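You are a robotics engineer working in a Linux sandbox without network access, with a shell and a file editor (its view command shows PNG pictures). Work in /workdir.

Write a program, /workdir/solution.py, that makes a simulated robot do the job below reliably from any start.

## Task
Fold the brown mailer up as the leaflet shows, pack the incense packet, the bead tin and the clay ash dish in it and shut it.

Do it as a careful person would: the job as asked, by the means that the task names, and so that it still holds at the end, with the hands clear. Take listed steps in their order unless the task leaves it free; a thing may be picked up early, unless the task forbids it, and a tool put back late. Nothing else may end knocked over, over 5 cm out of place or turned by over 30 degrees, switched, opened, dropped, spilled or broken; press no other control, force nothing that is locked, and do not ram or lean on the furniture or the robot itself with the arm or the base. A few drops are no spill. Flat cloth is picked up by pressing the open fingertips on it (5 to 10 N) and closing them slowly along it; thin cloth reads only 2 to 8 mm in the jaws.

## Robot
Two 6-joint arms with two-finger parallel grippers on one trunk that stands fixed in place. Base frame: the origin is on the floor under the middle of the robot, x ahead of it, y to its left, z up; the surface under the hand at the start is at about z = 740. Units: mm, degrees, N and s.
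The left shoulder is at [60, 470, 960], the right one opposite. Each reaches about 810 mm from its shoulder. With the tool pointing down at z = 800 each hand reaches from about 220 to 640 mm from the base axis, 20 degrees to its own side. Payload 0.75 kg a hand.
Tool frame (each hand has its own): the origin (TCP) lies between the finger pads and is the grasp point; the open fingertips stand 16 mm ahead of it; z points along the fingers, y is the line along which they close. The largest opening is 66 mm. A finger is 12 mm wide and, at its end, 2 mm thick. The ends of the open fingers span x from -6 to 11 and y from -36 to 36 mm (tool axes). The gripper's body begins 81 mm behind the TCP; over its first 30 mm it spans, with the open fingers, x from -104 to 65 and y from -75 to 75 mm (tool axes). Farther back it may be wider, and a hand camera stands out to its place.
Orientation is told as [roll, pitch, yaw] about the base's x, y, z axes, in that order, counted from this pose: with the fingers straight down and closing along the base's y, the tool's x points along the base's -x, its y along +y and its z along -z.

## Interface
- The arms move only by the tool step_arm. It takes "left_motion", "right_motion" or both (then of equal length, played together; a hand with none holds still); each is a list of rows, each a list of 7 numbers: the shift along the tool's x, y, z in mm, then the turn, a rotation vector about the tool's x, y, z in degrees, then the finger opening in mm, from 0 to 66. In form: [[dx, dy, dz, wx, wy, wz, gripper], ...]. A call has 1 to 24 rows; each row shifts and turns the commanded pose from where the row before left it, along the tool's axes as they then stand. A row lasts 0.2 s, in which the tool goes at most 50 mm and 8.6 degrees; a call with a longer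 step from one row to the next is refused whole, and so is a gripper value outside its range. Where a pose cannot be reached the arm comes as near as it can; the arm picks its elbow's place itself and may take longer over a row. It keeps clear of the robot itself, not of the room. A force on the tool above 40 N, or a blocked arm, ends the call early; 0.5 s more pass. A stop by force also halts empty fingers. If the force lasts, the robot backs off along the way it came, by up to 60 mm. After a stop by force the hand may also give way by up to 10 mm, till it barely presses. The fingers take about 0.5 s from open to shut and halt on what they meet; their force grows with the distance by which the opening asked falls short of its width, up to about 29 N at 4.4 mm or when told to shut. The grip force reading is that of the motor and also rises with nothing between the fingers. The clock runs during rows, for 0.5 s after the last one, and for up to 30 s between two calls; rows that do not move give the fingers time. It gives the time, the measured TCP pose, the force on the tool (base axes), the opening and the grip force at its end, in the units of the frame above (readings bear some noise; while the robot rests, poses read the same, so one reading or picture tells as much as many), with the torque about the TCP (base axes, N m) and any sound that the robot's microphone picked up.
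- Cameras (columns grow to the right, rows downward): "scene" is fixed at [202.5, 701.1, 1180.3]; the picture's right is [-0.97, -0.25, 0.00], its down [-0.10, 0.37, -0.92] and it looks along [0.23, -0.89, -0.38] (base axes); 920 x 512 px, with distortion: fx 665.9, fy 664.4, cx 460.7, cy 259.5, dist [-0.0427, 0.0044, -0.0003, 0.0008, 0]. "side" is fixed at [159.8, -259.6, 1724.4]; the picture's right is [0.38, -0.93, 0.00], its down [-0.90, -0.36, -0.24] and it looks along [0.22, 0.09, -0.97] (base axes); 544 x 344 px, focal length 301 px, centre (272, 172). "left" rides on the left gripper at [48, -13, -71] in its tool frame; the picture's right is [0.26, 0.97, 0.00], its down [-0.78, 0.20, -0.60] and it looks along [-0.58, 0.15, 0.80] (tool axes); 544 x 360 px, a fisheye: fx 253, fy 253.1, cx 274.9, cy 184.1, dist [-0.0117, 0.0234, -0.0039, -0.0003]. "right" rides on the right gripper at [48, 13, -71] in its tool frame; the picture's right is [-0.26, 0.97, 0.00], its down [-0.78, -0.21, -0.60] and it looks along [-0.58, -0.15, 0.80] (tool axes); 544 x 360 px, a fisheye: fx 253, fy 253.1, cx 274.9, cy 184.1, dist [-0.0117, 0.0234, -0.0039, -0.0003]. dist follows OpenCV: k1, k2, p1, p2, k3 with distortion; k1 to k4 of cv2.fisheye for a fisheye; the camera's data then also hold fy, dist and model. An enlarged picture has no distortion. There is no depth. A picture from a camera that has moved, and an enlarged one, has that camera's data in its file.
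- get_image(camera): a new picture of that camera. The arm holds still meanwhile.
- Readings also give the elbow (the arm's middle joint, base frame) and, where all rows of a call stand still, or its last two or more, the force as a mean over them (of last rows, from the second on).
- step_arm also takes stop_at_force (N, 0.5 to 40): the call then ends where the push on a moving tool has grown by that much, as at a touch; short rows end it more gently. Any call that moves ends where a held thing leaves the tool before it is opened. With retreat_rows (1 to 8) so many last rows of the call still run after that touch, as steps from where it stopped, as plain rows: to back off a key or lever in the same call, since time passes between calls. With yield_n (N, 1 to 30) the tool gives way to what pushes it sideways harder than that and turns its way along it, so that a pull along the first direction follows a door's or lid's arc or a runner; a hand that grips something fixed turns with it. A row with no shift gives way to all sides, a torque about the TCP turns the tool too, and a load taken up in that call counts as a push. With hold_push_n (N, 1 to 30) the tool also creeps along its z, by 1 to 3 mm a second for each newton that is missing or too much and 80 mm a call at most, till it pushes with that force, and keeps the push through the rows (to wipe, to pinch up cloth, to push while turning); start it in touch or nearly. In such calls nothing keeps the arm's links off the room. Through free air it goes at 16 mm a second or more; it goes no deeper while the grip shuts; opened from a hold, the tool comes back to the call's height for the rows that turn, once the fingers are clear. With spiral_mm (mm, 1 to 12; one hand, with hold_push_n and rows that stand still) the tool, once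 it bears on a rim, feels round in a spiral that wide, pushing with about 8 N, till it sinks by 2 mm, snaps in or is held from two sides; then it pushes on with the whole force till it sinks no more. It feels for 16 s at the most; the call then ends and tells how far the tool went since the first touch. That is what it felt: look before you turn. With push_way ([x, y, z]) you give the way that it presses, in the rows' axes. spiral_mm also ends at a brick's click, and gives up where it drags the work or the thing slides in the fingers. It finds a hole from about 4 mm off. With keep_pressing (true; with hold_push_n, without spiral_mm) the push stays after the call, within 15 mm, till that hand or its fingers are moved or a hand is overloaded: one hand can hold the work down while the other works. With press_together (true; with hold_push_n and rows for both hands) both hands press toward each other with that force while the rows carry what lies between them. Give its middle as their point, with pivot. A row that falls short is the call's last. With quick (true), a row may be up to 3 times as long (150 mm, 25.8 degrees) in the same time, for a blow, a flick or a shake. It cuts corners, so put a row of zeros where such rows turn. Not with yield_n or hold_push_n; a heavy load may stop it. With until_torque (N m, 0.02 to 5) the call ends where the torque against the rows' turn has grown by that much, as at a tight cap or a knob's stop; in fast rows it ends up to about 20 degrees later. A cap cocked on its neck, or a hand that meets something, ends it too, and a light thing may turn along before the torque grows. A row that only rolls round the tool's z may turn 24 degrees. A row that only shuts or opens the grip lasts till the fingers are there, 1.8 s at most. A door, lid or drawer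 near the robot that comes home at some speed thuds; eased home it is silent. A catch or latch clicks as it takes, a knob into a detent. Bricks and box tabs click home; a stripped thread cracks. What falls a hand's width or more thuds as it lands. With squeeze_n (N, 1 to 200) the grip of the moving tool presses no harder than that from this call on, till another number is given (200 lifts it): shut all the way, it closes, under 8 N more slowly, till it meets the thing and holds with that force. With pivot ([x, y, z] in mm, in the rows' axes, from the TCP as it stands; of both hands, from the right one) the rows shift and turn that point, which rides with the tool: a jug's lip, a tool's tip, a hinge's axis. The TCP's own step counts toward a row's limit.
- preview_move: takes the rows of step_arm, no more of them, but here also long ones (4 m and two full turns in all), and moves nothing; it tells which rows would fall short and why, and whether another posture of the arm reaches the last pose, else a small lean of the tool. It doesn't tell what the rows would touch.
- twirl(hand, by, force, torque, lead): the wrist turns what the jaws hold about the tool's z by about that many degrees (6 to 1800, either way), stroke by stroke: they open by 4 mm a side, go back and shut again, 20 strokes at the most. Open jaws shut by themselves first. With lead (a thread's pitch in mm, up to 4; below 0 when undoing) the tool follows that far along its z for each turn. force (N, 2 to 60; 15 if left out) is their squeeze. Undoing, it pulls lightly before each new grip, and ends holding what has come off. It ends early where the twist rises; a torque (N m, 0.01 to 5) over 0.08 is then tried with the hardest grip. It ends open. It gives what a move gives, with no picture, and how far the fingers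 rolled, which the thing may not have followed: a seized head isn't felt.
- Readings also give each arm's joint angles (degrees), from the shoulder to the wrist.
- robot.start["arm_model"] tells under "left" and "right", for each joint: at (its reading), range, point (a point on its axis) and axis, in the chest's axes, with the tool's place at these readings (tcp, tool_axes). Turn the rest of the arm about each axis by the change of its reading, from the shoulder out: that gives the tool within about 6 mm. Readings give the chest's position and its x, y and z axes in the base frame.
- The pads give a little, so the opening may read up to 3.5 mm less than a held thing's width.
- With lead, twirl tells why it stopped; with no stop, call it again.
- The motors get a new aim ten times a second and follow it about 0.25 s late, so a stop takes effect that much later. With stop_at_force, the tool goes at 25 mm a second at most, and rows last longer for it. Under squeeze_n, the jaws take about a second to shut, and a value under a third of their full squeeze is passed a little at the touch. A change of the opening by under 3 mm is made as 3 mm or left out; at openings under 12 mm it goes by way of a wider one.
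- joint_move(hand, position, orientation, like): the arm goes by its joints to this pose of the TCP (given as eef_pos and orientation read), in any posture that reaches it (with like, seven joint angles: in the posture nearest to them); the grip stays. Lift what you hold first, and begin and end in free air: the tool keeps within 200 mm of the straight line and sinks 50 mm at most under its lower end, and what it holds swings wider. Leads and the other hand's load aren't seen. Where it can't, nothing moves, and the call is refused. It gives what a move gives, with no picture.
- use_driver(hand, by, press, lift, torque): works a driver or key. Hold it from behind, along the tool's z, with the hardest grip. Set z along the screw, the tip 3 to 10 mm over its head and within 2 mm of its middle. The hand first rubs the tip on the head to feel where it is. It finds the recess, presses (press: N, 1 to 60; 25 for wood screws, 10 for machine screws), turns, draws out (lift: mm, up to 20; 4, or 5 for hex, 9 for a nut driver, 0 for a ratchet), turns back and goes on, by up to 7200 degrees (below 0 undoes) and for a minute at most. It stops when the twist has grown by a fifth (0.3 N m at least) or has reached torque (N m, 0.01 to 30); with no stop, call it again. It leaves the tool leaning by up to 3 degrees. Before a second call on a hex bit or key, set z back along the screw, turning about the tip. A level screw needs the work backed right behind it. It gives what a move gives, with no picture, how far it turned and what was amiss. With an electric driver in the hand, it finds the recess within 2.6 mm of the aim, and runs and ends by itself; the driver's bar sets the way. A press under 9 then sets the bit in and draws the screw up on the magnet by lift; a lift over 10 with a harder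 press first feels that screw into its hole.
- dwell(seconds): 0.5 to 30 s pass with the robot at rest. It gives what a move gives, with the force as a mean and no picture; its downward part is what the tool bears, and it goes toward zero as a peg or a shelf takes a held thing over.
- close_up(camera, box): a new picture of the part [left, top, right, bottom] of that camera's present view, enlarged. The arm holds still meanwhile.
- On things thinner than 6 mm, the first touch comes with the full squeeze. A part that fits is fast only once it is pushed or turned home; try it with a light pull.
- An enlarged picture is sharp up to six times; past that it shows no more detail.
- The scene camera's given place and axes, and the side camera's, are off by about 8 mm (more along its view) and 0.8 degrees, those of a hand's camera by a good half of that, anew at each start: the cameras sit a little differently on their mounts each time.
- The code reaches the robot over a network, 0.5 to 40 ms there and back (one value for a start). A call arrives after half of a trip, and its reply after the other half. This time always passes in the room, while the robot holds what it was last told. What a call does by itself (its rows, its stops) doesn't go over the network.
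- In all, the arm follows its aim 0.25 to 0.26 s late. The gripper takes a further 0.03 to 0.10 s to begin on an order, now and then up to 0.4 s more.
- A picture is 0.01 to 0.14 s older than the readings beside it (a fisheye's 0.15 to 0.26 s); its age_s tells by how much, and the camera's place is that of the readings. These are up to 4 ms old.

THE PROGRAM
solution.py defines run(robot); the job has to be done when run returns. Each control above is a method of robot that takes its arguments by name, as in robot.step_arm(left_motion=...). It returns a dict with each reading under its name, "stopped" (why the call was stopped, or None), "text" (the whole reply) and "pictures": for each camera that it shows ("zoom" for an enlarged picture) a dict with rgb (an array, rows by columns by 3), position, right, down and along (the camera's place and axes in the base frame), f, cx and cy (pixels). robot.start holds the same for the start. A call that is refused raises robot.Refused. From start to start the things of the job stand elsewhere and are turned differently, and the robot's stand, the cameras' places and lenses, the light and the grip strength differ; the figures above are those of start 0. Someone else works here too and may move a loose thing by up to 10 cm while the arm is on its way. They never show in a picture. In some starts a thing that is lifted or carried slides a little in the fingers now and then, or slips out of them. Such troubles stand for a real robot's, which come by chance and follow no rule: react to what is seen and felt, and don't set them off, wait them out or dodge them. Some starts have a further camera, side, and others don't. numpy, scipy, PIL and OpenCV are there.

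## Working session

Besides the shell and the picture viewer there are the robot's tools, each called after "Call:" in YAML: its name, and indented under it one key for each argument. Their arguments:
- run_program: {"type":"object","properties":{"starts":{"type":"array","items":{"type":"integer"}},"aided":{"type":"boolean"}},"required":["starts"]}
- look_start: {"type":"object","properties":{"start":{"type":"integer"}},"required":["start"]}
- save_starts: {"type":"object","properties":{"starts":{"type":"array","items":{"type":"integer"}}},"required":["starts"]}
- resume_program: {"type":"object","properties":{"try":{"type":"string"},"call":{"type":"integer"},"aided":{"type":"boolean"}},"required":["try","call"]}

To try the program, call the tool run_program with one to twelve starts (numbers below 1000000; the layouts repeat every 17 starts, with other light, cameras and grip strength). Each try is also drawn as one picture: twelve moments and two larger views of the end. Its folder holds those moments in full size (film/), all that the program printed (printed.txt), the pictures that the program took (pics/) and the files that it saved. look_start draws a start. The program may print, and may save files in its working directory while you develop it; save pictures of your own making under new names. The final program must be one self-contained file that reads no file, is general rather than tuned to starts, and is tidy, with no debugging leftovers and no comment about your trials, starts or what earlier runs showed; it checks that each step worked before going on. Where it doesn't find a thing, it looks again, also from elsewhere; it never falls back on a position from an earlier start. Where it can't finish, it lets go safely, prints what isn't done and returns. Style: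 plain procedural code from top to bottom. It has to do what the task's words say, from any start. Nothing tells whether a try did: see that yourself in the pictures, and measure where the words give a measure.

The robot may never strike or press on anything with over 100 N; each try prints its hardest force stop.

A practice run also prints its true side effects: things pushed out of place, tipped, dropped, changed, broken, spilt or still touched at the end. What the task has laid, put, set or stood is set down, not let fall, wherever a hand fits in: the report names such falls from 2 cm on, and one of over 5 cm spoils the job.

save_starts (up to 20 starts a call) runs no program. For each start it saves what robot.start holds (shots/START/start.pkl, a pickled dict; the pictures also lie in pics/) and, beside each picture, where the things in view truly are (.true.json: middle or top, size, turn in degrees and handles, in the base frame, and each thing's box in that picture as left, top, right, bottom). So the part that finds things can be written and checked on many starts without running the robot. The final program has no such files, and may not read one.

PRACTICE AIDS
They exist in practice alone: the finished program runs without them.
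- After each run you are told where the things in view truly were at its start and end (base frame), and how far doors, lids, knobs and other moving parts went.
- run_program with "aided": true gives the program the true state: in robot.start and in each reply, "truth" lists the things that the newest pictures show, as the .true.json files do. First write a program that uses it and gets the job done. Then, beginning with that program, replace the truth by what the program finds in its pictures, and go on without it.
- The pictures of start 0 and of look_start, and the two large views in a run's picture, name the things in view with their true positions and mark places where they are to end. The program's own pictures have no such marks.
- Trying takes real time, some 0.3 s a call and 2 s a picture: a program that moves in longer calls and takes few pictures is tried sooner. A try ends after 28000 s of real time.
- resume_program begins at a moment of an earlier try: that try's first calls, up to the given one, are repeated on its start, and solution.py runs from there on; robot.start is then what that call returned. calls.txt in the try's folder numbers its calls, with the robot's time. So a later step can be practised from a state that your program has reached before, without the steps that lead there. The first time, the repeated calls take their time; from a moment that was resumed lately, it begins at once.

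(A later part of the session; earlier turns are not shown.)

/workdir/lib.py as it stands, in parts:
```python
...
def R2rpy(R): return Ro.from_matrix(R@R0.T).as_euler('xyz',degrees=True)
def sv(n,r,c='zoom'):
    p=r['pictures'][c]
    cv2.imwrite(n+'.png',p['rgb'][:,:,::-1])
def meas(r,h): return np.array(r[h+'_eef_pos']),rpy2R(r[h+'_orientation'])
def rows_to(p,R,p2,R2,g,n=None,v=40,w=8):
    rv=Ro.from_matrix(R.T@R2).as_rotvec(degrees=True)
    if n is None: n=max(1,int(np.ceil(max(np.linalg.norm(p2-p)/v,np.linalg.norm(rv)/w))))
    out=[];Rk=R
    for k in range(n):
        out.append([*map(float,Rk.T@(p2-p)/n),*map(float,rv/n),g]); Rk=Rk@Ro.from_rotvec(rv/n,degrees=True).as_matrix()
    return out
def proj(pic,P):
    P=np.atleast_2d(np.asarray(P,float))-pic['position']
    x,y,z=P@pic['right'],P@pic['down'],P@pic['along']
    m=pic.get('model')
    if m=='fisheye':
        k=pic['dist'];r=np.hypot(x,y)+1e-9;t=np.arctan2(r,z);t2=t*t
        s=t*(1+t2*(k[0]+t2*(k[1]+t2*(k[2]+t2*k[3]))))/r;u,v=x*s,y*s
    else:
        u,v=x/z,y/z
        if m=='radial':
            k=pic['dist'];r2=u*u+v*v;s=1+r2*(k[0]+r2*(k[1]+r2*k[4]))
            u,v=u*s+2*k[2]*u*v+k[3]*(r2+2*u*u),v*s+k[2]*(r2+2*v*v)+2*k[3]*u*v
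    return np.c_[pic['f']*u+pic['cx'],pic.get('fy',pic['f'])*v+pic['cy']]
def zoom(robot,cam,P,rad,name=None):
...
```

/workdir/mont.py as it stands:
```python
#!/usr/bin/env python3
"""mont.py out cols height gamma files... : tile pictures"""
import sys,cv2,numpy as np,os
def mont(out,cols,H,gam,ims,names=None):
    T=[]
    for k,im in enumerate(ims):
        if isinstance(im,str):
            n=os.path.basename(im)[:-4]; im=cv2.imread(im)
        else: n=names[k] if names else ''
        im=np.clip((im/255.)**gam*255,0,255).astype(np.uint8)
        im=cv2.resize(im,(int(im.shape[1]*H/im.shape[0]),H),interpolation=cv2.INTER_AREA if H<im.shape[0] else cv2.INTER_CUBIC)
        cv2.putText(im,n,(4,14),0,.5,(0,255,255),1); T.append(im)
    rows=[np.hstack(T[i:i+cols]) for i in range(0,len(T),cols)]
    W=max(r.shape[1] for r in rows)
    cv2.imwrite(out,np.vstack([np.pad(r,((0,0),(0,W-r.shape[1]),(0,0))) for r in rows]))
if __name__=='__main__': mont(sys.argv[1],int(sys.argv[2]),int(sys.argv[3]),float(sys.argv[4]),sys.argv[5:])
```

View /workdir/a.png

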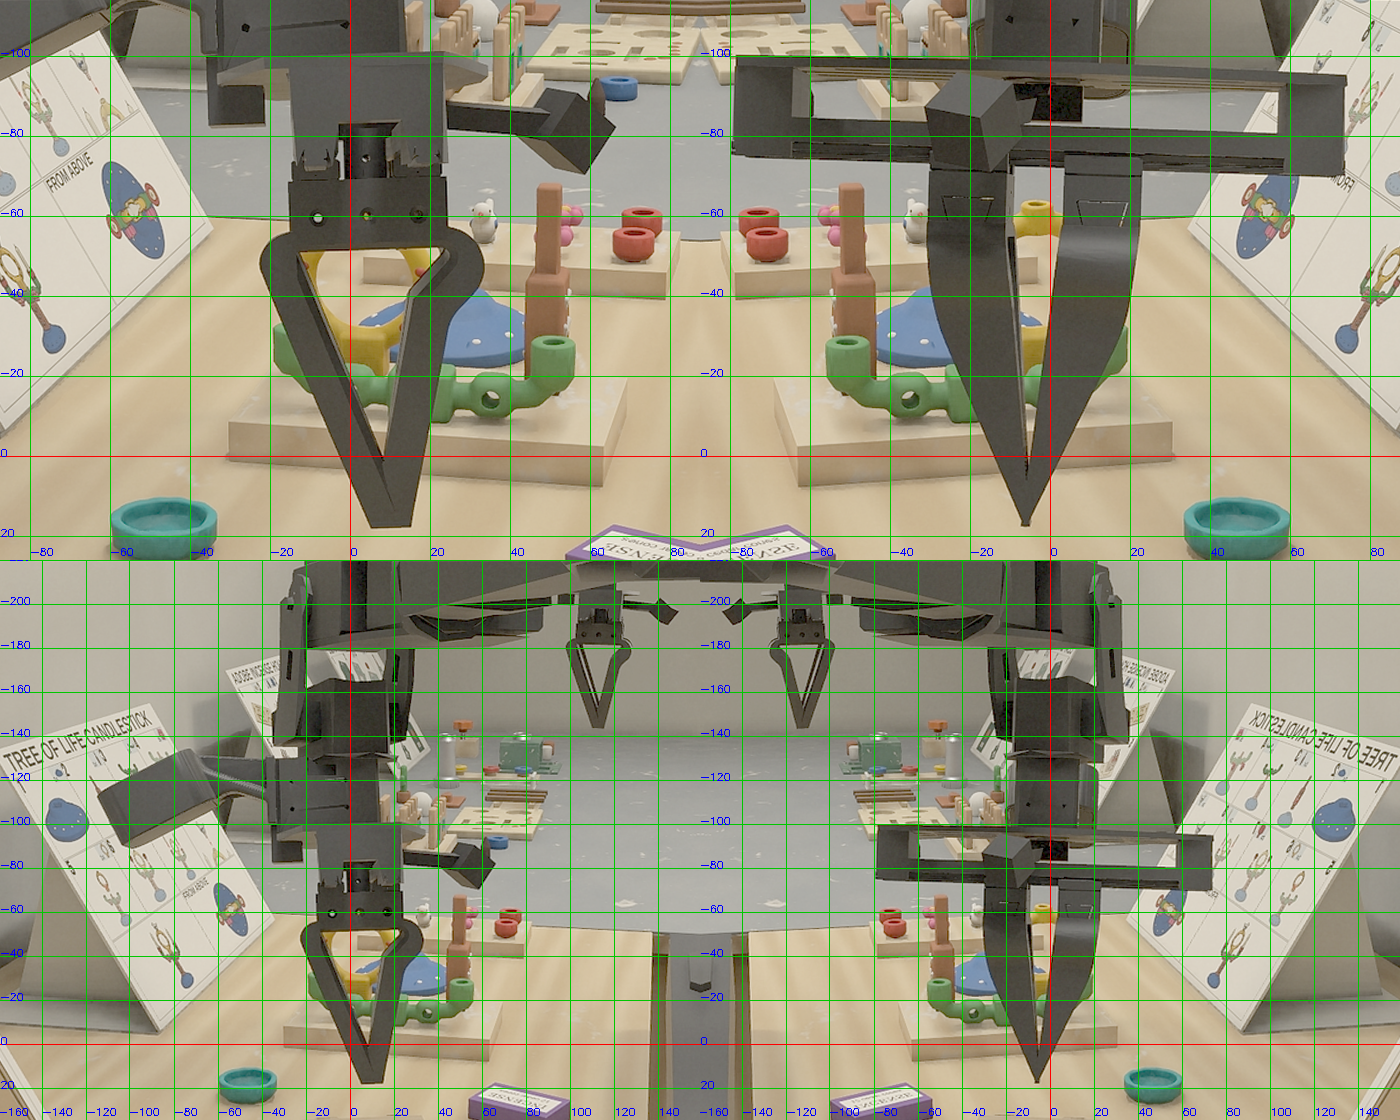

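View /workdir/b.png

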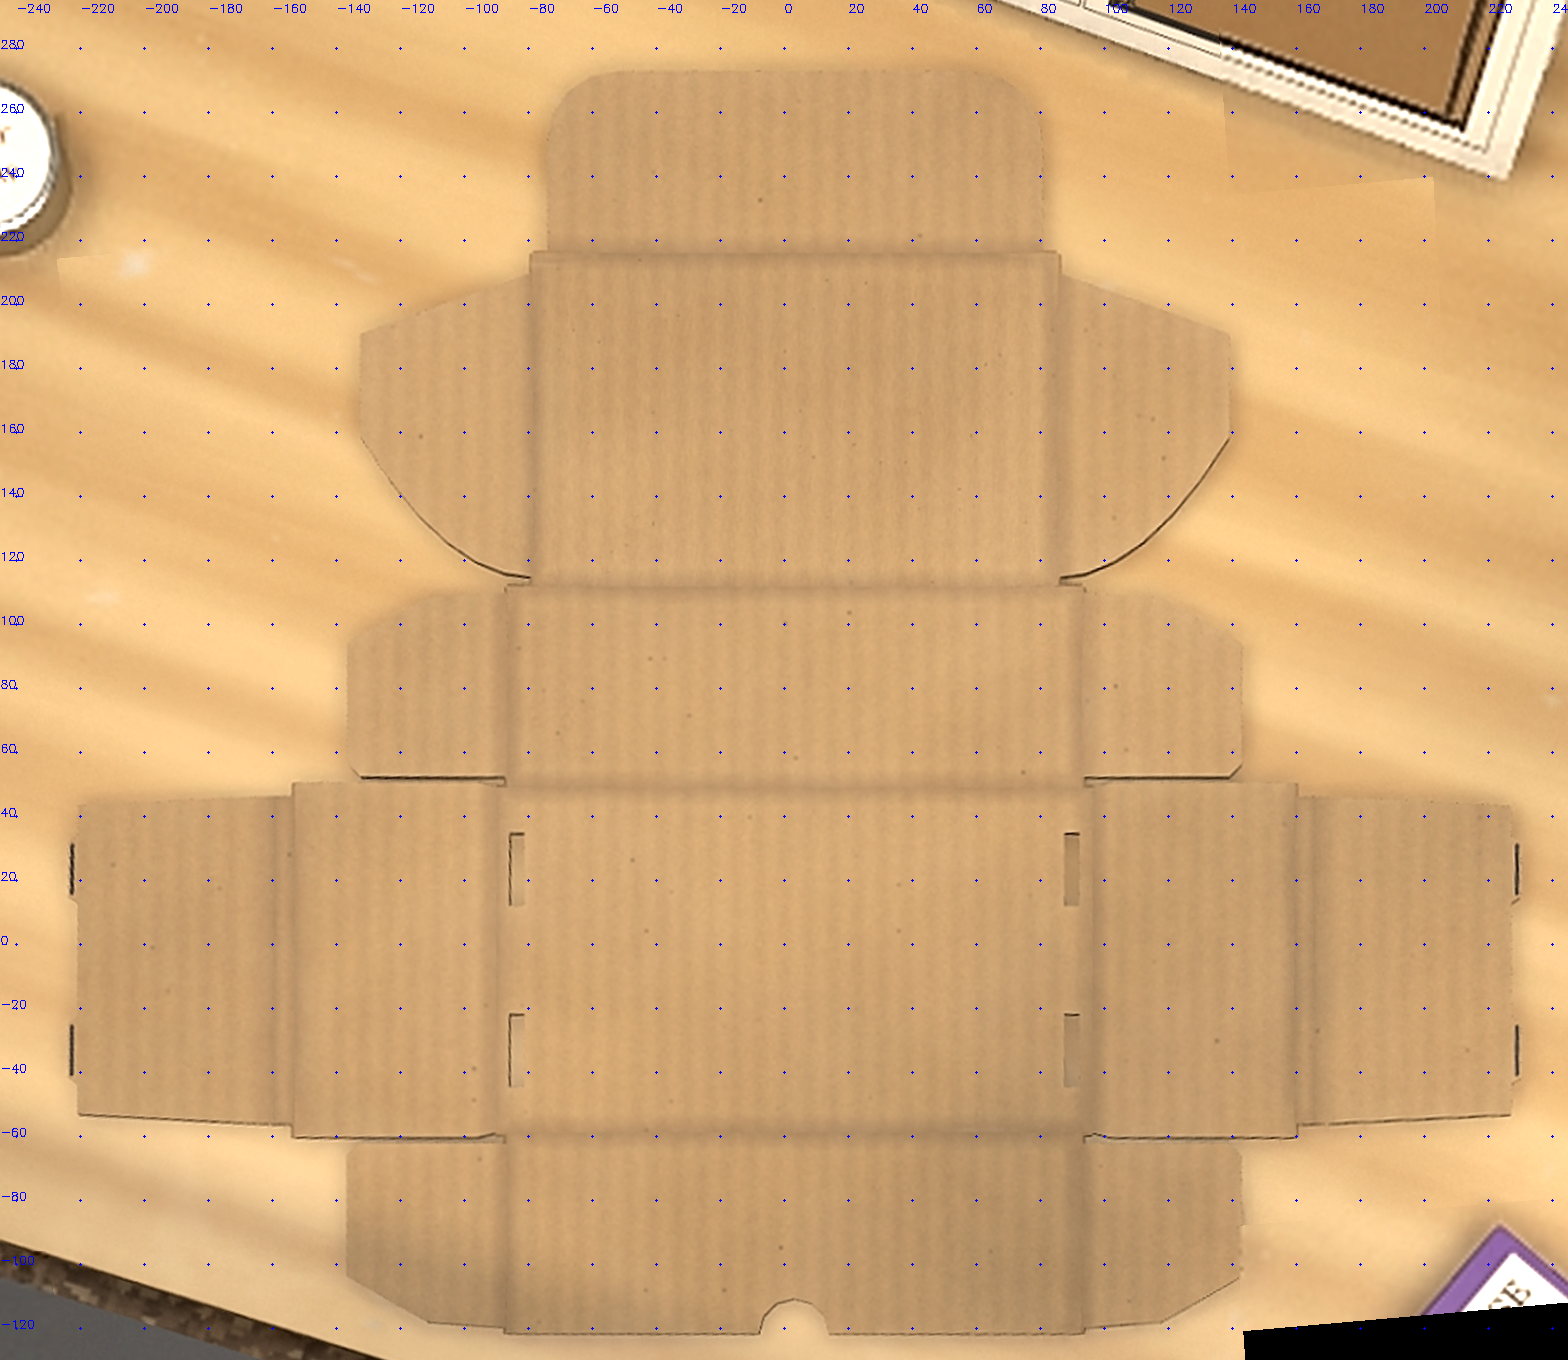

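```bash
cd /workdir; cat > t2.py <<'E'
from lib import *
from mont import mont
out=[]
for s in [3,4,5,9,14,7]:
    pic=pickle.load(open(f'shots/{s}/start.pkl','rb'))['pictures']['side']
    S=.5
    y,x=np.meshgrid(np.arange(600,-700,-1/S),np.arange(900,0,-1/S))
    P=np.dstack([x,y,x*0+740])
    q=proj(pic,P.reshape(-1,3)).reshape(*x.shape,2).astype(np.float32)
    o=cv2.remap(pic['rgb'][:,:,::-1].copy(),q[...,0],q[...,1],cv2.INTER_CUBIC)
    for k in range(100,900,100): cv2.line(o,(0,int((900-k)*S)),(650,int((900-k)*S)),(0,200,0));cv2.putText(o,str(k),(0,int((900-k)*S)),0,.4,(255,255,0))
    for k in range(-600,600,200): cv2.line(o,(int((600-k)*S),0),(int((600-k)*S),450),(0,200,0));cv2.putText(o,str(k),(int((600-k)*S),445),0,.4,(255,255,0))
    out.append(o)
    print(s,pic['position'])
mont('a.png',2,450,.8,out)
E
python3 t2.py
```

```text
3 [  52.1 -102.6 1722. ]
4 [ 141.1  -37.1 1783.1]
5 [ 262.8  -55.6 1744.6]
9 [ 232.6  -94.6 1737. ]
14 [ 145.6  -66.3 1718.4]
7 [ 199. -236. 1772.]
```

View /workdir/a.png

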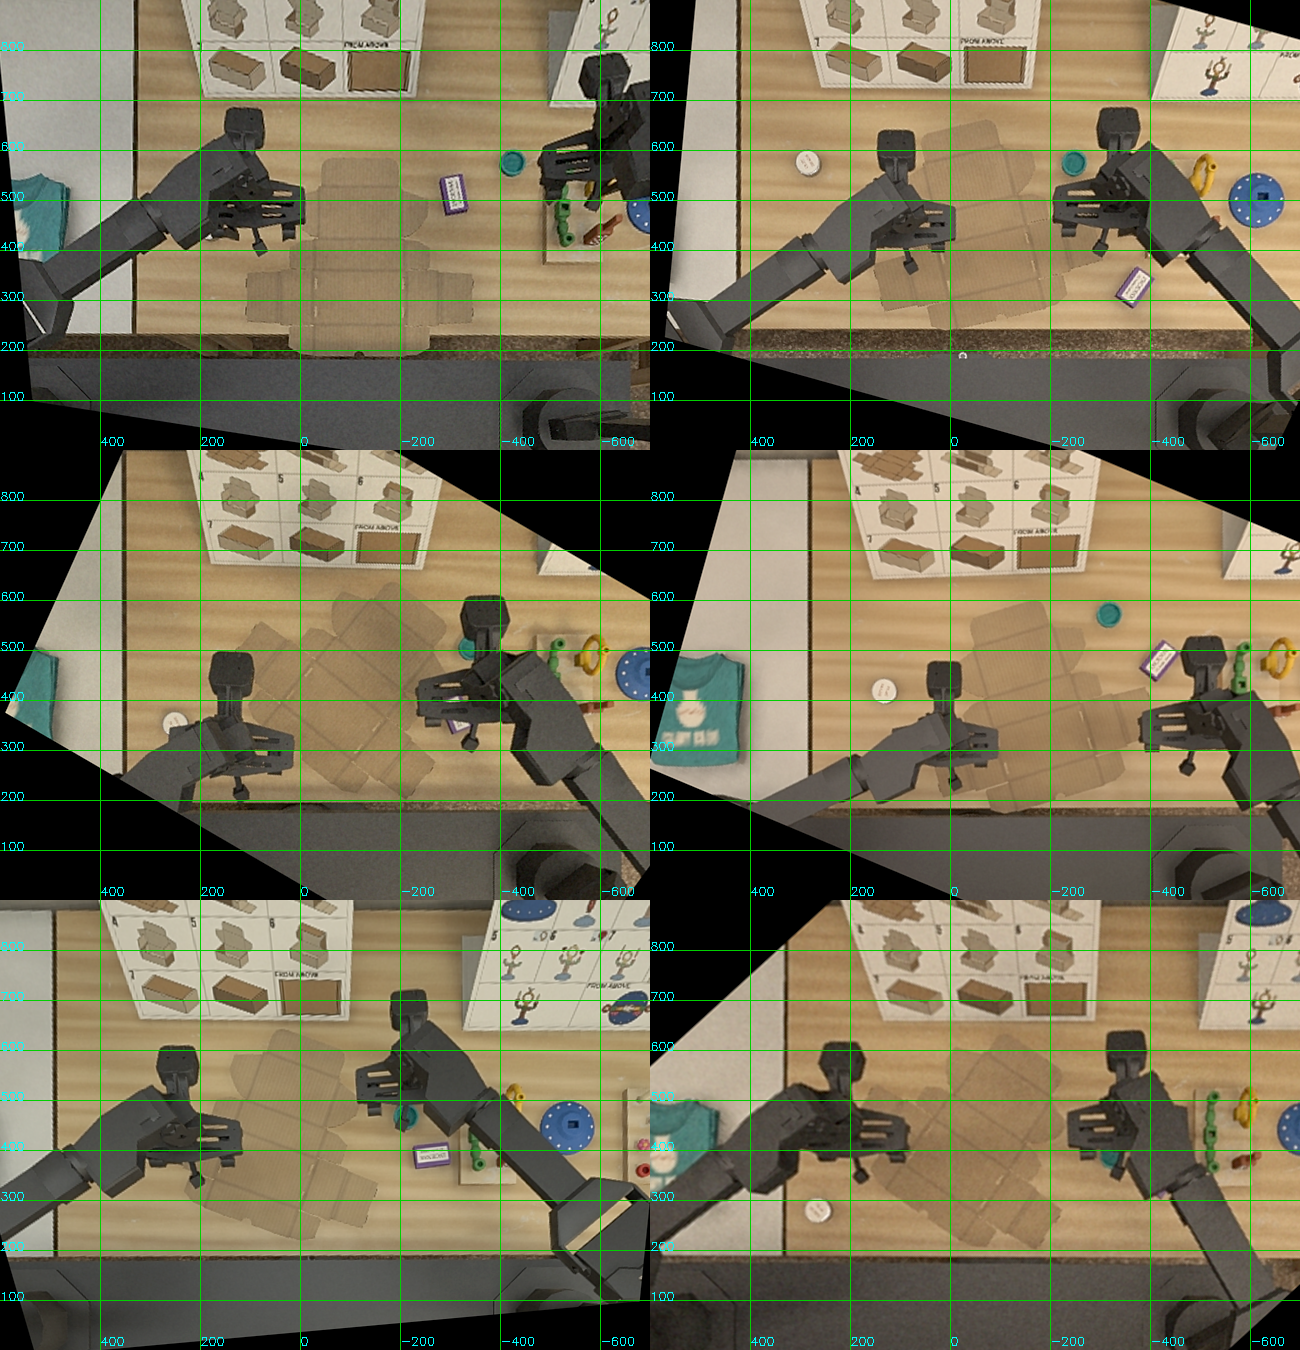

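```bash
cd /workdir; cat >> lib.py <<'E'
def unit(v): v=np.array(v,float); return v/np.linalg.norm(v)
def ori(z,y):
    z=unit(z);y=np.array(y,float);y=unit(y-z*(y@z));return np.c_[np.cross(y,z),y,z]
def Rz(a): return Ro.from_euler('z',a,degrees=True).as_matrix()
sin=lambda a:np.sin(np.radians(a)); cos=lambda a:np.cos(np.radians(a))
class X:
    """experiment helper: poses of the fingertip in the mailer frame"""
    def __init__(s,robot,C=None):
        s.robot=robot;s.r=robot.start
        s.C={h:meas(s.r,h) for h in('left','right')}
        s.g={h:s.r[h+'_opening'] for h in s.C}
        s.frame(s.r); s.n=0
    def frame(s,r):
        m=[t for t in r['truth'] if t['name']=='brown mailer'][0]
        s.M=Rz(m['yaw']);s.c=np.array([*m['centre'][:2],740.])
    def rows(s,h,way,v=40,w=8):
        rows=[];p,R=s.C[h]
        for tip,Rm,g in way:
            R2=s.M@Rm;p2=s.c+s.M@np.array(tip,float)-16*R2[:,2]
            rows+=rows_to(p,R,p2,R2,g,v=v,w=w);p,R=p2,R2;s.g[h]=g
        s.C[h]=(p,R);return rows
    def go(s,h,way,v=40,w=8,pr=True,**k):
        rows=s.rows(h,way,v,w)
        for i in range(0,len(rows),24): s.r=s.robot.step_arm(**{h+'_motion':rows[i:i+24]},**k)
        if pr: s.show(h)
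    def tip(s,h):
        p,R=meas(s.r,h);return s.M.T@(p+16*R[:,2]-s.c)
    def show(s,h):
        p,R=s.C[h];r=s.r
        print(h[0],'cmd',s.M.T@(p+16*R[:,2]-s.c),'at',s.tip(h),'F',s.M.T@r[h+'_wrist_force'],'rot %.1f'%np.degrees(Ro.from_matrix(meas(r,h)[1].T@R).magnitude()),r[h+'_opening'],r['stopped'] or '',[l for l in r['text'].split('\n') if 'sound' in l or 'click' in l] or '')
    def look(s,P,rad,cam='scene',name=None):
        s.n+=1;name=name or 'v%02d'%s.n
        r=zoom(s.robot,cam,s.c+s.M@np.array(P,float),rad,name);print(name,end=' ');s.ang(r);return r
    def ang(s,r):
        T=r.get('truth',[])
        print({t['name'][13:]:t['now'] for t in T if 'now' in t and abs(t['now'])>.4},[(t['centre'],t['yaw'],t['tilt']) for t in T if t['name']=='brown mailer'])
E
cat > solution.py <<'E'
import sys; sys.path.insert(0,'/workdir')
from lib import *
def run(robot):
    x=X(robot)
    Rr=ori([-sin(20),0,-cos(20)],[-1,0,0])
    x.go('right',[([60,0,150],Rr,0),([40,0,30],Rr,0)])
    for z in (10,0,-10,-20): x.go('right',[([40,0,z],Rr,0)],v=10)
    t=40
    Rl=ori([sin(t),0,-cos(t)],[-1,0,0])
    x.go('left',[([-240,0,150],Rl,0),([-245,0,30],Rl,0)])
    for z in (10,0,-10,-15): x.go('left',[([-245,0,z],Rl,0)],v=10)
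    x.look([-200,0,20],70,'side')
    for X_ in (-235,-225,-215): x.go('left',[([X_,0,-12],Rl,0)],v=5)
    x.look([-200,0,20],70,'side')
    x.go('left',[([-212,0,0],Rl,0)],v=5)
    x.go('left',[([-210,0,15],Rl,0)],v=5)
    x.look([-160,0,20],90)
    for a in (30,60,90):
        x.go('left',[([-93-110*cos(b),0,110*sin(b)],Rl,0) for b in (a-15,a)],v=15)
        x.look([-130,0,50],110)
    x.go('left',[([-250,0,130],Rl,0)],v=25)
    x.look([-130,0,50],110)
    x.r=robot.dwell(seconds=10)
    x.look([-130,0,50],110)
E
```

```text
(no output)
```

Call:
run_program:
  starts: [3]
  aided: true

```text
start 3: the program ran to its end; ended at 35 s after 28 calls; force stops 2, the hardest at 42 N; side effects: mailer is still touched; picture: runs/005_start3/film.png
truly, at the start (base frame, mm): brown mailer middle [313.0, -116.0, 741.0], turned -90.0 degrees; incense packet middle [515.0, -301.0, 749.0], turned 11.0 degrees; brown mailer inside top [317.0, -116.0, 743.0], turned -90.0 degrees; bead tin middle [448.0, 181.0, 749.0], turned 47.0 degrees; clay ash dish middle [577.0, -416.0, 748.0], turned 150.0 degrees; brown mailer left wall top middle [313.0, 44.0, 741.0], turned to 0.0 degrees (shut 90.0, open 0.0); brown mailer left outer wall middle [313.0, 9.0, 741.0], turned to -0.0 degrees (shut 90.0, open 0.0); brown mailer left inner wall middle [313.0, 78.0, 741.0], turned to 0.0 degrees (shut 90.0, open 0.0); brown mailer left back ear middle [397.0, -2.0, 741.0], turned to 0.0 degrees (shut 90.0, open 0.0); clay trunk middle [420.0, -563.0, 810.0], turned -90.0 degrees; clay bough middle [475.0, -505.0, 784.0], turned 0.0 degrees; clay wreath middle [517.0, -563.0, 809.0], turned 0.0 degrees; brown mailer left front ear middle [229.0, -2.0, 741.0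], turned to -0.0 degrees (shut 90.0, open 0.0); brown mailer left lid wing middle [483.0, -11.0, 741.0], turned to 0.0 degrees (shut 90.0, open 0.0); pegged painting block middle [475.0, -535.0, 756.0], turned -90.0 degrees; brown mailer back wall middle [399.0, -116.0, 741.0], turned to -0.0 degrees (shut 90.0, open 0.0)
truly, at the end (base frame, mm): brown mailer middle [317.0, -126.0, 741.0], turned -89.0 degrees; incense packet middle [515.0, -301.0, 749.0], turned 11.0 degrees; brown mailer inside top [321.0, -126.0, 743.0], turned -89.0 degrees; bead tin middle [448.0, 181.0, 749.0], turned 47.0 degrees; clay ash dish middle [577.0, -416.0, 748.0], turned 150.0 degrees; brown mailer front wall middle [232.0, -128.0, 742.0], turned to 0.0 degrees (shut 90.0, open 0.0); brown mailer back wall middle [403.0, -124.0, 741.0], turned to -0.0 degrees (shut 90.0, open 0.0); brown mailer right outer wall middle [320.0, -251.0, 741.0], turned to 0.0 degrees (shut 90.0, open 0.0); brown mailer right front ear middle [236.0, -242.0, 742.0], turned to 0.1 degrees (shut 90.0, open 0.0); brown mailer right back ear middle [404.0, -238.0, 742.0], turned to 0.2 degrees (shut 90.0, open 0.0); brown mailer right wall top middle [321.0, -286.0, 742.0], turned to 0.0 degrees (shut 90.0, open 0.0); brown mailer left outer wall middle [314.0, -1.0, 742.0], turned to 0.0 degrees (shut 90.0, open 0.0); brown mailer right inner wall middle [322.0, -320.0, 742.0], turned to -0.0 degrees (shut 90.0, open 0.0); brown mailer left inner wall middle [312.0, 68.0, 742.0], turned to 0.9 degrees (shut 90.0, open 0.0); brown mailer left front ear middle [230.0, -14.0, 742.0], turned to 0.0 degrees (shut 90.0, open 0.0); brown mailer left back ear middle [398.0, -10.0, 742.0], turned to 0.2 degrees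 (shut 90.0, open 0.0)
truly, parts that move: brown mailer left wall top turns from 90 (shut) to 0 (open) degrees: 0 at the start, 0 to 3.2 on the way, 0.8 at the end; brown mailer left outer wall turns from 90 (shut) to 0 (open) degrees: -0 at the start, -0 to 4 on the way, 0 at the end; brown mailer left inner wall turns from 90 (shut) to 0 (open) degrees: 0 at the start, 0 to 2.9 on the way, 0.9 at the end; brown mailer left back ear turns from 90 (shut) to 0 (open) degrees: 0 at the start, 0 to 0.2 on the way, 0.2 at the end; brown mailer left front ear turns from 90 (shut) to 0 (open) degrees: -0 at the start, -0 to -0 on the way, 0 at the end; brown mailer left lid wing turns from 90 (shut) to 0 (open) degrees: 0 at the start, 0 to 0 on the way, 0 at the end; brown mailer back wall turns from 90 (shut) to 0 (open) degrees: -0 at the start, -0 to -0 on the way, -0 at the end; brown mailer right outer wall turns from 90 (shut) to 0 (open) degrees: -0 at the start, -0 to 0.2 on the way, 0 at the end
r cmd [40. -0. 30.] at [44.4  5.4 31.9] F [-0.3 -0.2  0.7] rot 0.6 0.0  
r cmd [40. -0. 10.] at [43.9  5.4 11.6] F [ 0.6 -0.8  1.1] rot 0.6 0.0  
r cmd [40. -0.  0.] at [43.   5.6  6.4] F [ 7.5 -5.1 18.9] rot 0.5 0.0  
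r cmd [ 40.  -0. -10.] at [36.7  6.5  8.4] F [-2.4 -0.8  4.4] rot 1.7 9.2 stopped in row 1 (right hand): the force on the tool passed its limit at 40 N (the readings are from after the stop); the commanded pose is now the measured one 
r cmd [ 40.  -0. -20.] at [35.9  8.2  6.8] F [ 6.  -5.4 19.6] rot 2.1 0.0  
l cmd [-245.   -0.   30.] at [-238.8   -0.2   37.4] F [0.7 0.9 0.8] rot 1.5 0.0  
l cmd [-245.   -0.   10.] at [-241.4   -2.6   13.5] F [-0.  -0.5  0.9] rot 0.6 0.0  
l cmd [-245.   -0.    0.] at [-241.5   -2.6    4. ] F [-1.1 -2.2  2.4] rot 0.6 0.0  
l cmd [-245.   -0.  -10.] at [-237.8   -1.5    7.1] F [0.2 0.2 0.2] rot 2.6 0.0 stopped in row 1 (left hand): the force on the tool passed its limit at 42 N (the readings are from after the stop); the commanded pose is now the measured one 
l cmd [-245.   -0.  -15.] at [-238.6   -2.5    4.8] F [-7.3 -4.6 12.6] rot 3.1 0.0  
v01 {} [([316.0, -111.0, 741.0], -90.0, 0)]
l cmd [-235.   -0.  -12.] at [-238.4   -2.2    4.7] F [-15.6  -8.   18.3] rot 2.4 0.0  
l cmd [-225.   -0.  -12.] at [-230.4    3.9    5.1] F [-15.1  -4.3  18. ] rot 2.0 0.0  
l cmd [-215.   -0.  -12.] at [-223.5    7.9    4.9] F [-13.8  -3.9  11.8] rot 1.8 0.0  
v02 {} [([318.0, -117.0, 741.0], -91.0, 0)]
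l cmd [-212.   -0.    0.] at [-217.8    0.9    6. ] F [-1.5  1.3 -2.5] rot 0.8 0.0  
l cmd [-210.   -0.   15.] at [-213.2   -0.5   21.5] F [-1.1  0.2 -2.8] rot 1.1 0.0  
v03 {'left inner wall': 2.9, 'left wall top': 3.2, 'left outer wall': 4.0} [([317.0, -126.0, 742.0], -89.0, 0)]
l cmd [-188.3   -0.    55. ] at [-191.8   -6.3   61.5] F [ 0.6 -0.9 -1.9] rot 1.4 0.0  
v04 {'left inner wall': 0.9, 'left wall top': 0.8} [([317.0, -126.0, 741.0], -89.0, 0)]
l cmd [-148.    -0.    95.3] at [-153.6   -6.2  101.3] F [-2.  -0.6 -2.3] rot 1.1 0.0  
v05 {'left inner wall': 0.9, 'left wall top': 0.8} [([317.0, -126.0, 741.0], -89.0, 0)]
l cmd [-93.   0. 110.] at [-98.   -5.3 127.3] F [-2.7 -1.2  0. ] rot 2.0 0.0  
v06 {'left wall top': 0.8, 'left inner wall': 0.9} [([317.0, -126.0, 741.0], -89.0, 0)]
l cmd [-250.   -0.  130.] at [-250.1   -3.8  140.8] F [ 1.7  2.4 -2.2] rot 1.9 0.0  
v07 {'left inner wall': 0.9} [([317.0, -126.0, 741.0], -89.0, 0)]
v08 {'left inner wall': 0.9} [([317.0, -126.0, 741.0], -89.0, 0)]
```

```bash
cd /workdir; python3 mont.py a.png 2 400 0.7 runs/005_start3/v0[1-4].png
```

```text
(no output)
```

View /workdir/a.png

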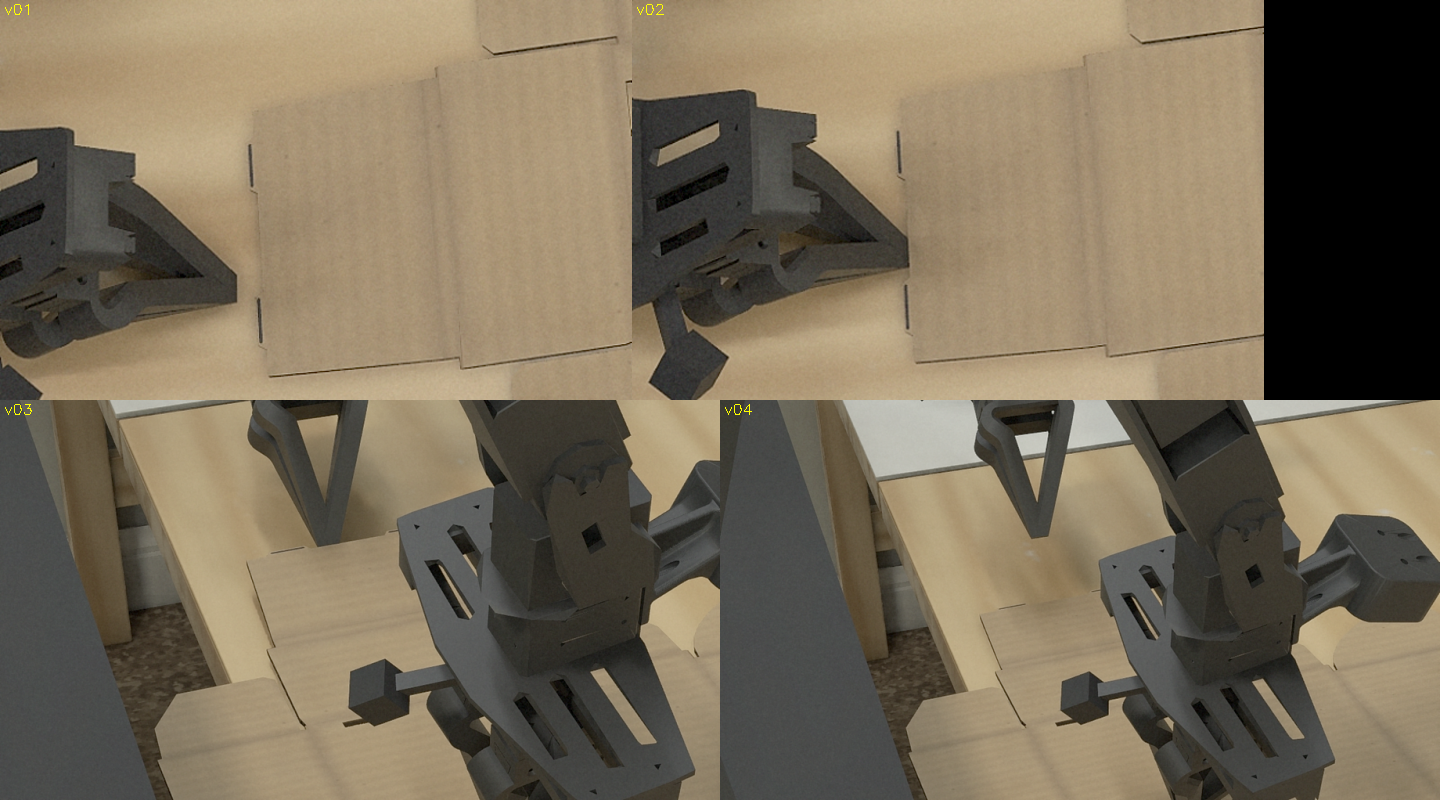

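```bash
cd /workdir; python3 - <<'E'
s=open('lib.py').read()
s=s.replace("""        for i in range(0,len(rows),24): s.r=s.robot.step_arm(**{h+'_motion':rows[i:i+24]},**k)
""","""        for i in range(0,len(rows),24):
            s.r=s.robot.step_arm(**{h+'_motion':rows[i:i+24]},**k)
            if s.r['stopped']:
                if 'commanded pose is now' in s.r['stopped']: s.C[h]=meas(s.r,h)
                break
""")
s+='''
def fw(tip,R,g,side,cmd=None):
    """waypoint that puts one finger's tip at tip"""
    return (np.array(tip,float)-R[:,1]*side*g/2,R,g if cmd is None else cmd)
'''
open('lib.py','w').write(s)
E
cat > solution.py <<'E'
import sys; sys.path.insert(0,'/workdir')
from lib import *
def run(robot):
    x=X(robot)
    x.go('right',[([300,0,300],ori([0,0,-1],[-1,0,0]),66)])
    T=lambda t: ori([sin(t),0,-cos(t)],[-1,0,0])
    h='left'
    x.go(h,[fw([-240,8,150],T(12),66,1),fw([-240,8,20],T(12),66,1)])
    x.go(h,[fw([-240,8,-20],T(12),66,1)],v=3,stop_at_force=4)
    print(x.r['text'])
    A=x.tip(h)+33*T(12)[:,1];print('A',A)
    z=A[2]
    x.go(h,[fw([-240,8,z-2],T(12),66,1),fw([-220,8,z-2],T(12),66,1)],v=4)
    x.look([-200,0,20],70,'side')
    x.go(h,[fw([-220,8,z-4],T(0),66,1)],v=4,w=3)
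    x.look([-200,0,20],70)
    x.go(h,[fw([-220,8,z-4],T(0),66,1,0)]*3,v=4,w=3,squeeze_n=4)
    g=x.r[h+'_opening']
    B=np.array([-220+33+g/2,8,z-3])
    for t in (-15,-30,-45,-55):
        x.go(h,[fw(B,T(t+d),g,-1,0) for d in (10,5,0)],w=5.1)
        x.look([-180,0,30],70)
    x.go(h,[fw(B,T(-40),g,-1,0)],w=5)
    x.go(h,[fw(B,T(-40),g,-1,66)]*3,w=5)
    x.go(h,[fw(B+[-10,0,100],T(-20),g,-1,66)])
    x.look([-180,0,30],70)
    robot.dwell(seconds=10)
    x.look([-180,0,30],70)
E
```

```text
(no output)
```

Call:
run_program:
  starts: [3]
  aided: true

```text
start 3: the program ran to its end; ended at 34 s after 22 calls; force stops 0; side effects: none; picture: runs/006_start3/film.png
truly, at the start (base frame, mm): brown mailer middle [313.0, -116.0, 741.0], turned -90.0 degrees; incense packet middle [515.0, -301.0, 749.0], turned 11.0 degrees; brown mailer inside top [317.0, -116.0, 743.0], turned -90.0 degrees; bead tin middle [448.0, 181.0, 749.0], turned 47.0 degrees; clay ash dish middle [577.0, -416.0, 748.0], turned 150.0 degrees; brown mailer left wall top middle [313.0, 44.0, 741.0], turned to 0.0 degrees (shut 90.0, open 0.0); brown mailer left outer wall middle [313.0, 9.0, 741.0], turned to -0.0 degrees (shut 90.0, open 0.0); brown mailer left inner wall middle [313.0, 78.0, 741.0], turned to 0.0 degrees (shut 90.0, open 0.0); brown mailer left back ear middle [397.0, -2.0, 741.0], turned to 0.0 degrees (shut 90.0, open 0.0); clay trunk middle [420.0, -563.0, 810.0], turned -90.0 degrees; clay bough middle [475.0, -505.0, 784.0], turned 0.0 degrees; clay wreath middle [517.0, -563.0, 809.0], turned 0.0 degrees; brown mailer left front ear middle [229.0, -2.0, 741.0], turned to -0.0 degrees (shut 90.0, open 0.0); brown mailer left lid wing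 middle [483.0, -11.0, 741.0], turned to 0.0 degrees (shut 90.0, open 0.0); pegged painting block middle [475.0, -535.0, 756.0], turned -90.0 degrees; brown mailer back wall middle [399.0, -116.0, 741.0], turned to -0.0 degrees (shut 90.0, open 0.0)
truly, at the end (base frame, mm): brown mailer middle [315.0, -122.0, 742.0], turned -90.0 degrees; incense packet middle [515.0, -301.0, 749.0], turned 11.0 degrees; brown mailer inside top [319.0, -122.0, 743.0], turned -90.0 degrees; bead tin middle [448.0, 181.0, 749.0], turned 47.0 degrees; clay ash dish middle [577.0, -416.0, 748.0], turned 150.0 degrees; brown mailer left inner wall middle [314.0, 72.0, 742.0], turned to 0.2 degrees (shut 90.0, open 0.0); brown mailer left wall top middle [314.0, 38.0, 741.0], turned to 0.0 degrees (shut 90.0, open 0.0); brown mailer left outer wall middle [314.0, 3.0, 742.0], turned to -0.0 degrees (shut 90.0, open 0.0); brown mailer left back ear middle [399.0, -8.0, 742.0], turned to 0.0 degrees (shut 90.0, open 0.0); brown mailer left front ear middle [230.0, -9.0, 742.0], turned to -0.0 degrees (shut 90.0, open 0.0); brown mailer left lid wing middle [484.0, -17.0, 742.0], turned to 0.0 degrees (shut 90.0, open 0.0); brown mailer back wall middle [400.0, -122.0, 742.0], turned to -0.0 degrees (shut 90.0, open 0.0); brown mailer front wall middle [230.0, -122.0, 742.0], turned to -0.0 degrees (shut 90.0, open 0.0); brown mailer lid middle [484.0, -122.0, 742.0], turned to 0.0 degrees (shut 90.0, open 0.0); clay trunk middle [420.0, -563.0, 810.0], turned -90.0 degrees; clay bough middle [475.0, -505.0, 784.0], turned 0.0 degrees
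truly, parts that move: brown mailer left wall top turns from 90 (shut) to 0 (open) degrees: 0 at the start, 0 to 0 on the way, 0 at the end; brown mailer left outer wall turns from 90 (shut) to 0 (open) degrees: -0 at the start, -0 to -0 on the way, -0 at the end; brown mailer left inner wall turns from 90 (shut) to 0 (open) degrees: 0 at the start, 0 to 0.2 on the way, 0.2 at the end; brown mailer left back ear turns from 90 (shut) to 0 (open) degrees: 0 at the start, 0 to 0 on the way, 0 at the end; brown mailer left front ear turns from 90 (shut) to 0 (open) degrees: -0 at the start, -0 to -0 on the way, -0 at the end; brown mailer left lid wing turns from 90 (shut) to 0 (open) degrees: 0 at the start, 0 to 0 on the way, 0 at the end; brown mailer back wall turns from 90 (shut) to 0 (open) degrees: -0 at the start, -0 to -0 on the way, -0 at the end; brown mailer front wall turns from 90 (shut) to 0 (open) degrees: -0 at the start, -0 to -0 on the way, -0 at the end
07.7    8.    26.9] at [-202.1    8.3   35.3] F [ 0.6 -0.1  0.6] rot 0.9 66.0  
l cmd [-207.7    8.   -13.1] at [-203.     8.7    9.5] F [-0.5 -0.7  1.3] rot 0.9 65.8 stopped in row 11 (left hand): the force on the tool changed by as much as was asked; the commanded pose now lies on the row's line, as far along as the tool got 
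time: 5.8
left_eef_pos: [321.6, 90.5, 765.1]
left_orientation: [-12.7, -0.4, -0.4]
left_wrist_force: [-0.7, 0.5, 1.3]
left_wrist_torque: [-0.03, -0.03, 0.0]
left_opening: 65.8
left_grip_force: 0.1
left_joint angles: [52.2, 33.9, 0.0, 102.2, 13.3, 34.4, 41.3]
left_elbow: [193.0, 298.9, 1175.9]
right_eef_pos: [314.7, -418.4, 1057.1]
right_orientation: [0.1, -0.2, -0.1]
right_wrist_force: [0.7, 0.0, 0.3]
right_wrist_torque: [-0.05, 0.03, 0.01]
right_opening: 66.0
right_grip_force: 0.0
right_joint angles: [11.5, -18.9, 0.0, 110.1, 0.1, 88.6, 11.6]
right_elbow: [20.0, -477.9, 1262.8]
left joints allow a turn about the tool's z of: [210.0, -130.0]
chest position: [0.0, -0.0, 960.1]
chest axes: [[1.0, 0.0, 0.0], [0.0, 1.0, 0.0], [0.0, 0.0, 1.0]]
stopped in row 11 (left hand): the force on the tool changed by as much as was asked; the commanded pose now lies on the row's line, as far along as the tool got
A [-235.3    8.7    2.6]
l cmd [-187.7    8.     7.5] at [-186.6   10.    32.5] F [-3.2 -1.3  0.6] rot 0.8 66.0  
v01 {} [([313.0, -116.0, 741.0], -90.0, 0)]
l cmd [-187.     8.    -1.4] at [-184.7    8.9   24.4] F [-3.3 -0.8  1.2] rot 1.1 66.0  
v02 {} [([313.0, -116.0, 741.0], -90.0, 0)]
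l cmd [-187.     8.    -1.4] at [-182.7   10.3   23.4] F [0.1 0.5 0.3] rot 1.2 0.0  
l cmd [-187.     8.    -0.4] at [-184.6    8.8   24.3] F [-2.9 -1.5  0.3] rot 1.1 0.0  
v03 {} [([313.0, -116.0, 741.0], -90.0, 0)]
l cmd [-187.     8.    -0.4] at [-184.     9.    23.9] F [-4.3 -1.6  0.3] rot 1.0 0.0  
v04 {} [([313.0, -116.0, 741.0], -90.0, 0)]
l cmd [-187.     8.    -0.4] at [-185.1   10.2   24.5] F [-6.3 -2.6  1.2] rot 7.0 0.0  
v05 {} [([313.0, -116.0, 741.0], -90.0, 0)]
l cmd [-187.     8.    -0.4] at [-185.9   10.2   24.3] F [-3.7 -0.5  0.2] rot 16.7 0.0  
v06 {} [([313.0, -116.0, 741.0], -90.0, 0)]
l cmd [-187.     8.    -0.4] at [-187.9    5.6   14.8] F [ 4.4  2.8 -2.3] rot 15.1 0.0  
l cmd [-187.     8.    -0.4] at [-187.5    6.9   18.7] F [3.3 1.2 1.2] rot 15.6 65.3  
l cmd [-197.     8.    99.6] at [-224.1    6.4  110.4] F [ 3.4  1.4 -0.1] rot 15.4 65.8  
v07 {} [([315.0, -122.0, 742.0], -90.0, 0)]
v08 {} [([315.0, -122.0, 742.0], -90.0, 0)]
```

```bash
cd /workdir; cat >> lib.py <<'E'
def rot(axis,deg): return Ro.from_rotvec(np.asarray(axis,float)*np.radians(deg)).as_matrix()
def fk(model,q,full=False):
    R=np.eye(3);t=np.zeros(3);ax=[];pt=[]
    for i in (0,1,3,4,5,6):
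        a=unit(model['axis'][i]);p=np.array(model['point'][i])+[0,0,960]
        ax.append(R@a);pt.append(R@p+t)
        Q=rot(a,q[i]-model['at'][i]);t=t+R@(p-Q@p);R=R@Q
    P=R@(np.array(model['tcp'])+[0,0,960])+t;T=R@np.array(model['tool_axes']).T
    return (P,T,np.array(ax),np.array(pt)) if full else (P,T)
E
python3 - <<'E'
import sys; sys.path.insert(0,'/workdir')
from lib import *
np.set_printoptions(precision=3)
for s in (0,3,7):
  d=pickle.load(open(f'/workdir/shots/{s}/start.pkl','rb'))
  for h in ('left','right'):
    m=d['arm_model'][h]
    P,T,ax,pt=fk(m,[0]*7,True);print(h,P,T.T.ravel(),'\n',ax.ravel(),'\n',pt.ravel())
d=pickle.load(open(f'/workdir/shots/3/start.pkl','rb'))
P,T=fk(d['arm_model']['left'],[52.2, 33.9, 0.0, 102.2, 13.3, 34.4, 41.3]);print(P,R2rpy(T))
E
python3 - <<'E'
s=open('/workdir/lib.py').read()
s=s.replace("""        rows=s.rows(h,way,v,w)
""","""        p0,R0_=s.C[h];rows=s.rows(h,way,v,w)
""").replace("""                if 'commanded pose is now' in s.r['stopped']: s.C[h]=meas(s.r,h)
""","""                if 'commanded pose is now' in s.r['stopped']: s.C[h]=meas(s.r,h)
                if 'lies on the row' in s.r['stopped']:
                    u=unit(s.C[h][0]-p0);s.C[h]=(p0+u*(u@(meas(s.r,h)[0]-p0)),s.C[h][1])
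""")
open('/workdir/lib.py','w').write(s)
s=open('/workdir/solution.py').read()
s=s.replace("    print(x.r['text'])\n","    print(robot.preview_move(left_motion=[[0,0,0,0,0,0,66]]))\n").replace('stop_at_force=4','stop_at_force=7').replace('(-15,-30,-45,-55)','(-12,-24,-38)').replace('T(-40)','T(-30)')
open('/workdir/solution.py','w').write(s)
E
```

```text
left [ 119.471  469.949 1759.784] [ 1.    -0.001  0.001  0.001  1.    -0.    -0.001 -0.     1.   ] 
 [ 0.  0. -1. -0.  1.  0. -0.  1.  0. -0.  0. -1. -0.  1. -0.  0.  0. -1.] 
 [  60.     470.     911.9     60.     470.     960.     119.553  469.947 1259.97   119.519  470.013 1460.026  119.5    470.004 1560.025  119.557  469.941 1664.757]
right [ 119.625 -470.039 1759.689] [ 1.     0.001  0.001 -0.001  1.    -0.    -0.001  0.     1.   ] 
 [ 0.  0.  1. -0.  1.  0. -0.  1.  0.  0. -0.  1.  0.  1. -0.  0.  0.  1.] 
 [  60.    -470.     912.      60.    -470.     960.     119.614 -470.051 1259.982  119.605 -470.028 1459.925  119.636 -470.026 1559.956  119.695 -470.004 1664.675]
left [ 119.51   469.988 1759.775] [ 1.    -0.001  0.001  0.001  1.     0.    -0.001 -0.     1.   ] 
 [ 0.  0. -1. -0.  1.  0. -0.  1.  0. -0.  0. -1.  0.  1.  0. -0.  0. -1.] 
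 [  60.     470.     912.      60.     470.     960.     119.55   469.988 1259.941  119.558  469.95  1460.002  119.561  470.    1560.019  119.572  470.002 1664.749]
right [ 119.545 -469.968 1759.757] [ 1.     0.001  0.001 -0.001  1.    -0.    -0.001  0.     1.   ] 
 [ 0.  0.  1.  0.  1.  0.  0.  1.  0.  0.  0.  1.  0.  1. -0. -0.  0.  1.] 
 [  60.    -470.     911.9     60.    -470.     960.     119.547 -470.015 1259.972  119.546 -470.009 1459.996  119.545 -469.957 1560.015  119.595 -469.949 1664.738]
left [ 119.41   470.049 1759.798] [ 1.    -0.001  0.001  0.001  1.    -0.    -0.001  0.     1.   ] 
 [ 0.  0. -1. -0.  1.  0. -0.  1. -0.  0.  0. -1. -0.  1. -0.  0. -0. -1.] 
 [  60.     470.     911.9     60.     470.     960.     119.552  469.988 1259.954  119.451  470.053 1460.001  119.452  470.016 1560.034  119.462  470.022 1664.868]
right [ 119.505 -469.929 1759.731] [ 1.     0.001  0.001 -0.001  1.    -0.    -0.001  0.     1.   ] 
 [ 0.  0.  1.  0.  1.  0.  0.  1. -0. -0.  0.  1.  0.  1. -0. -0.  0.  1.] 
 [  60.    -470.     912.      60.    -470.     960.     119.562 -470.01  1260.021  119.569 -469.953 1459.991  119.571 -469.993 1559.995  119.565 -470.013 1664.715]
[321.444  90.687 764.586] [-12.632  -0.438  -0.423]
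```

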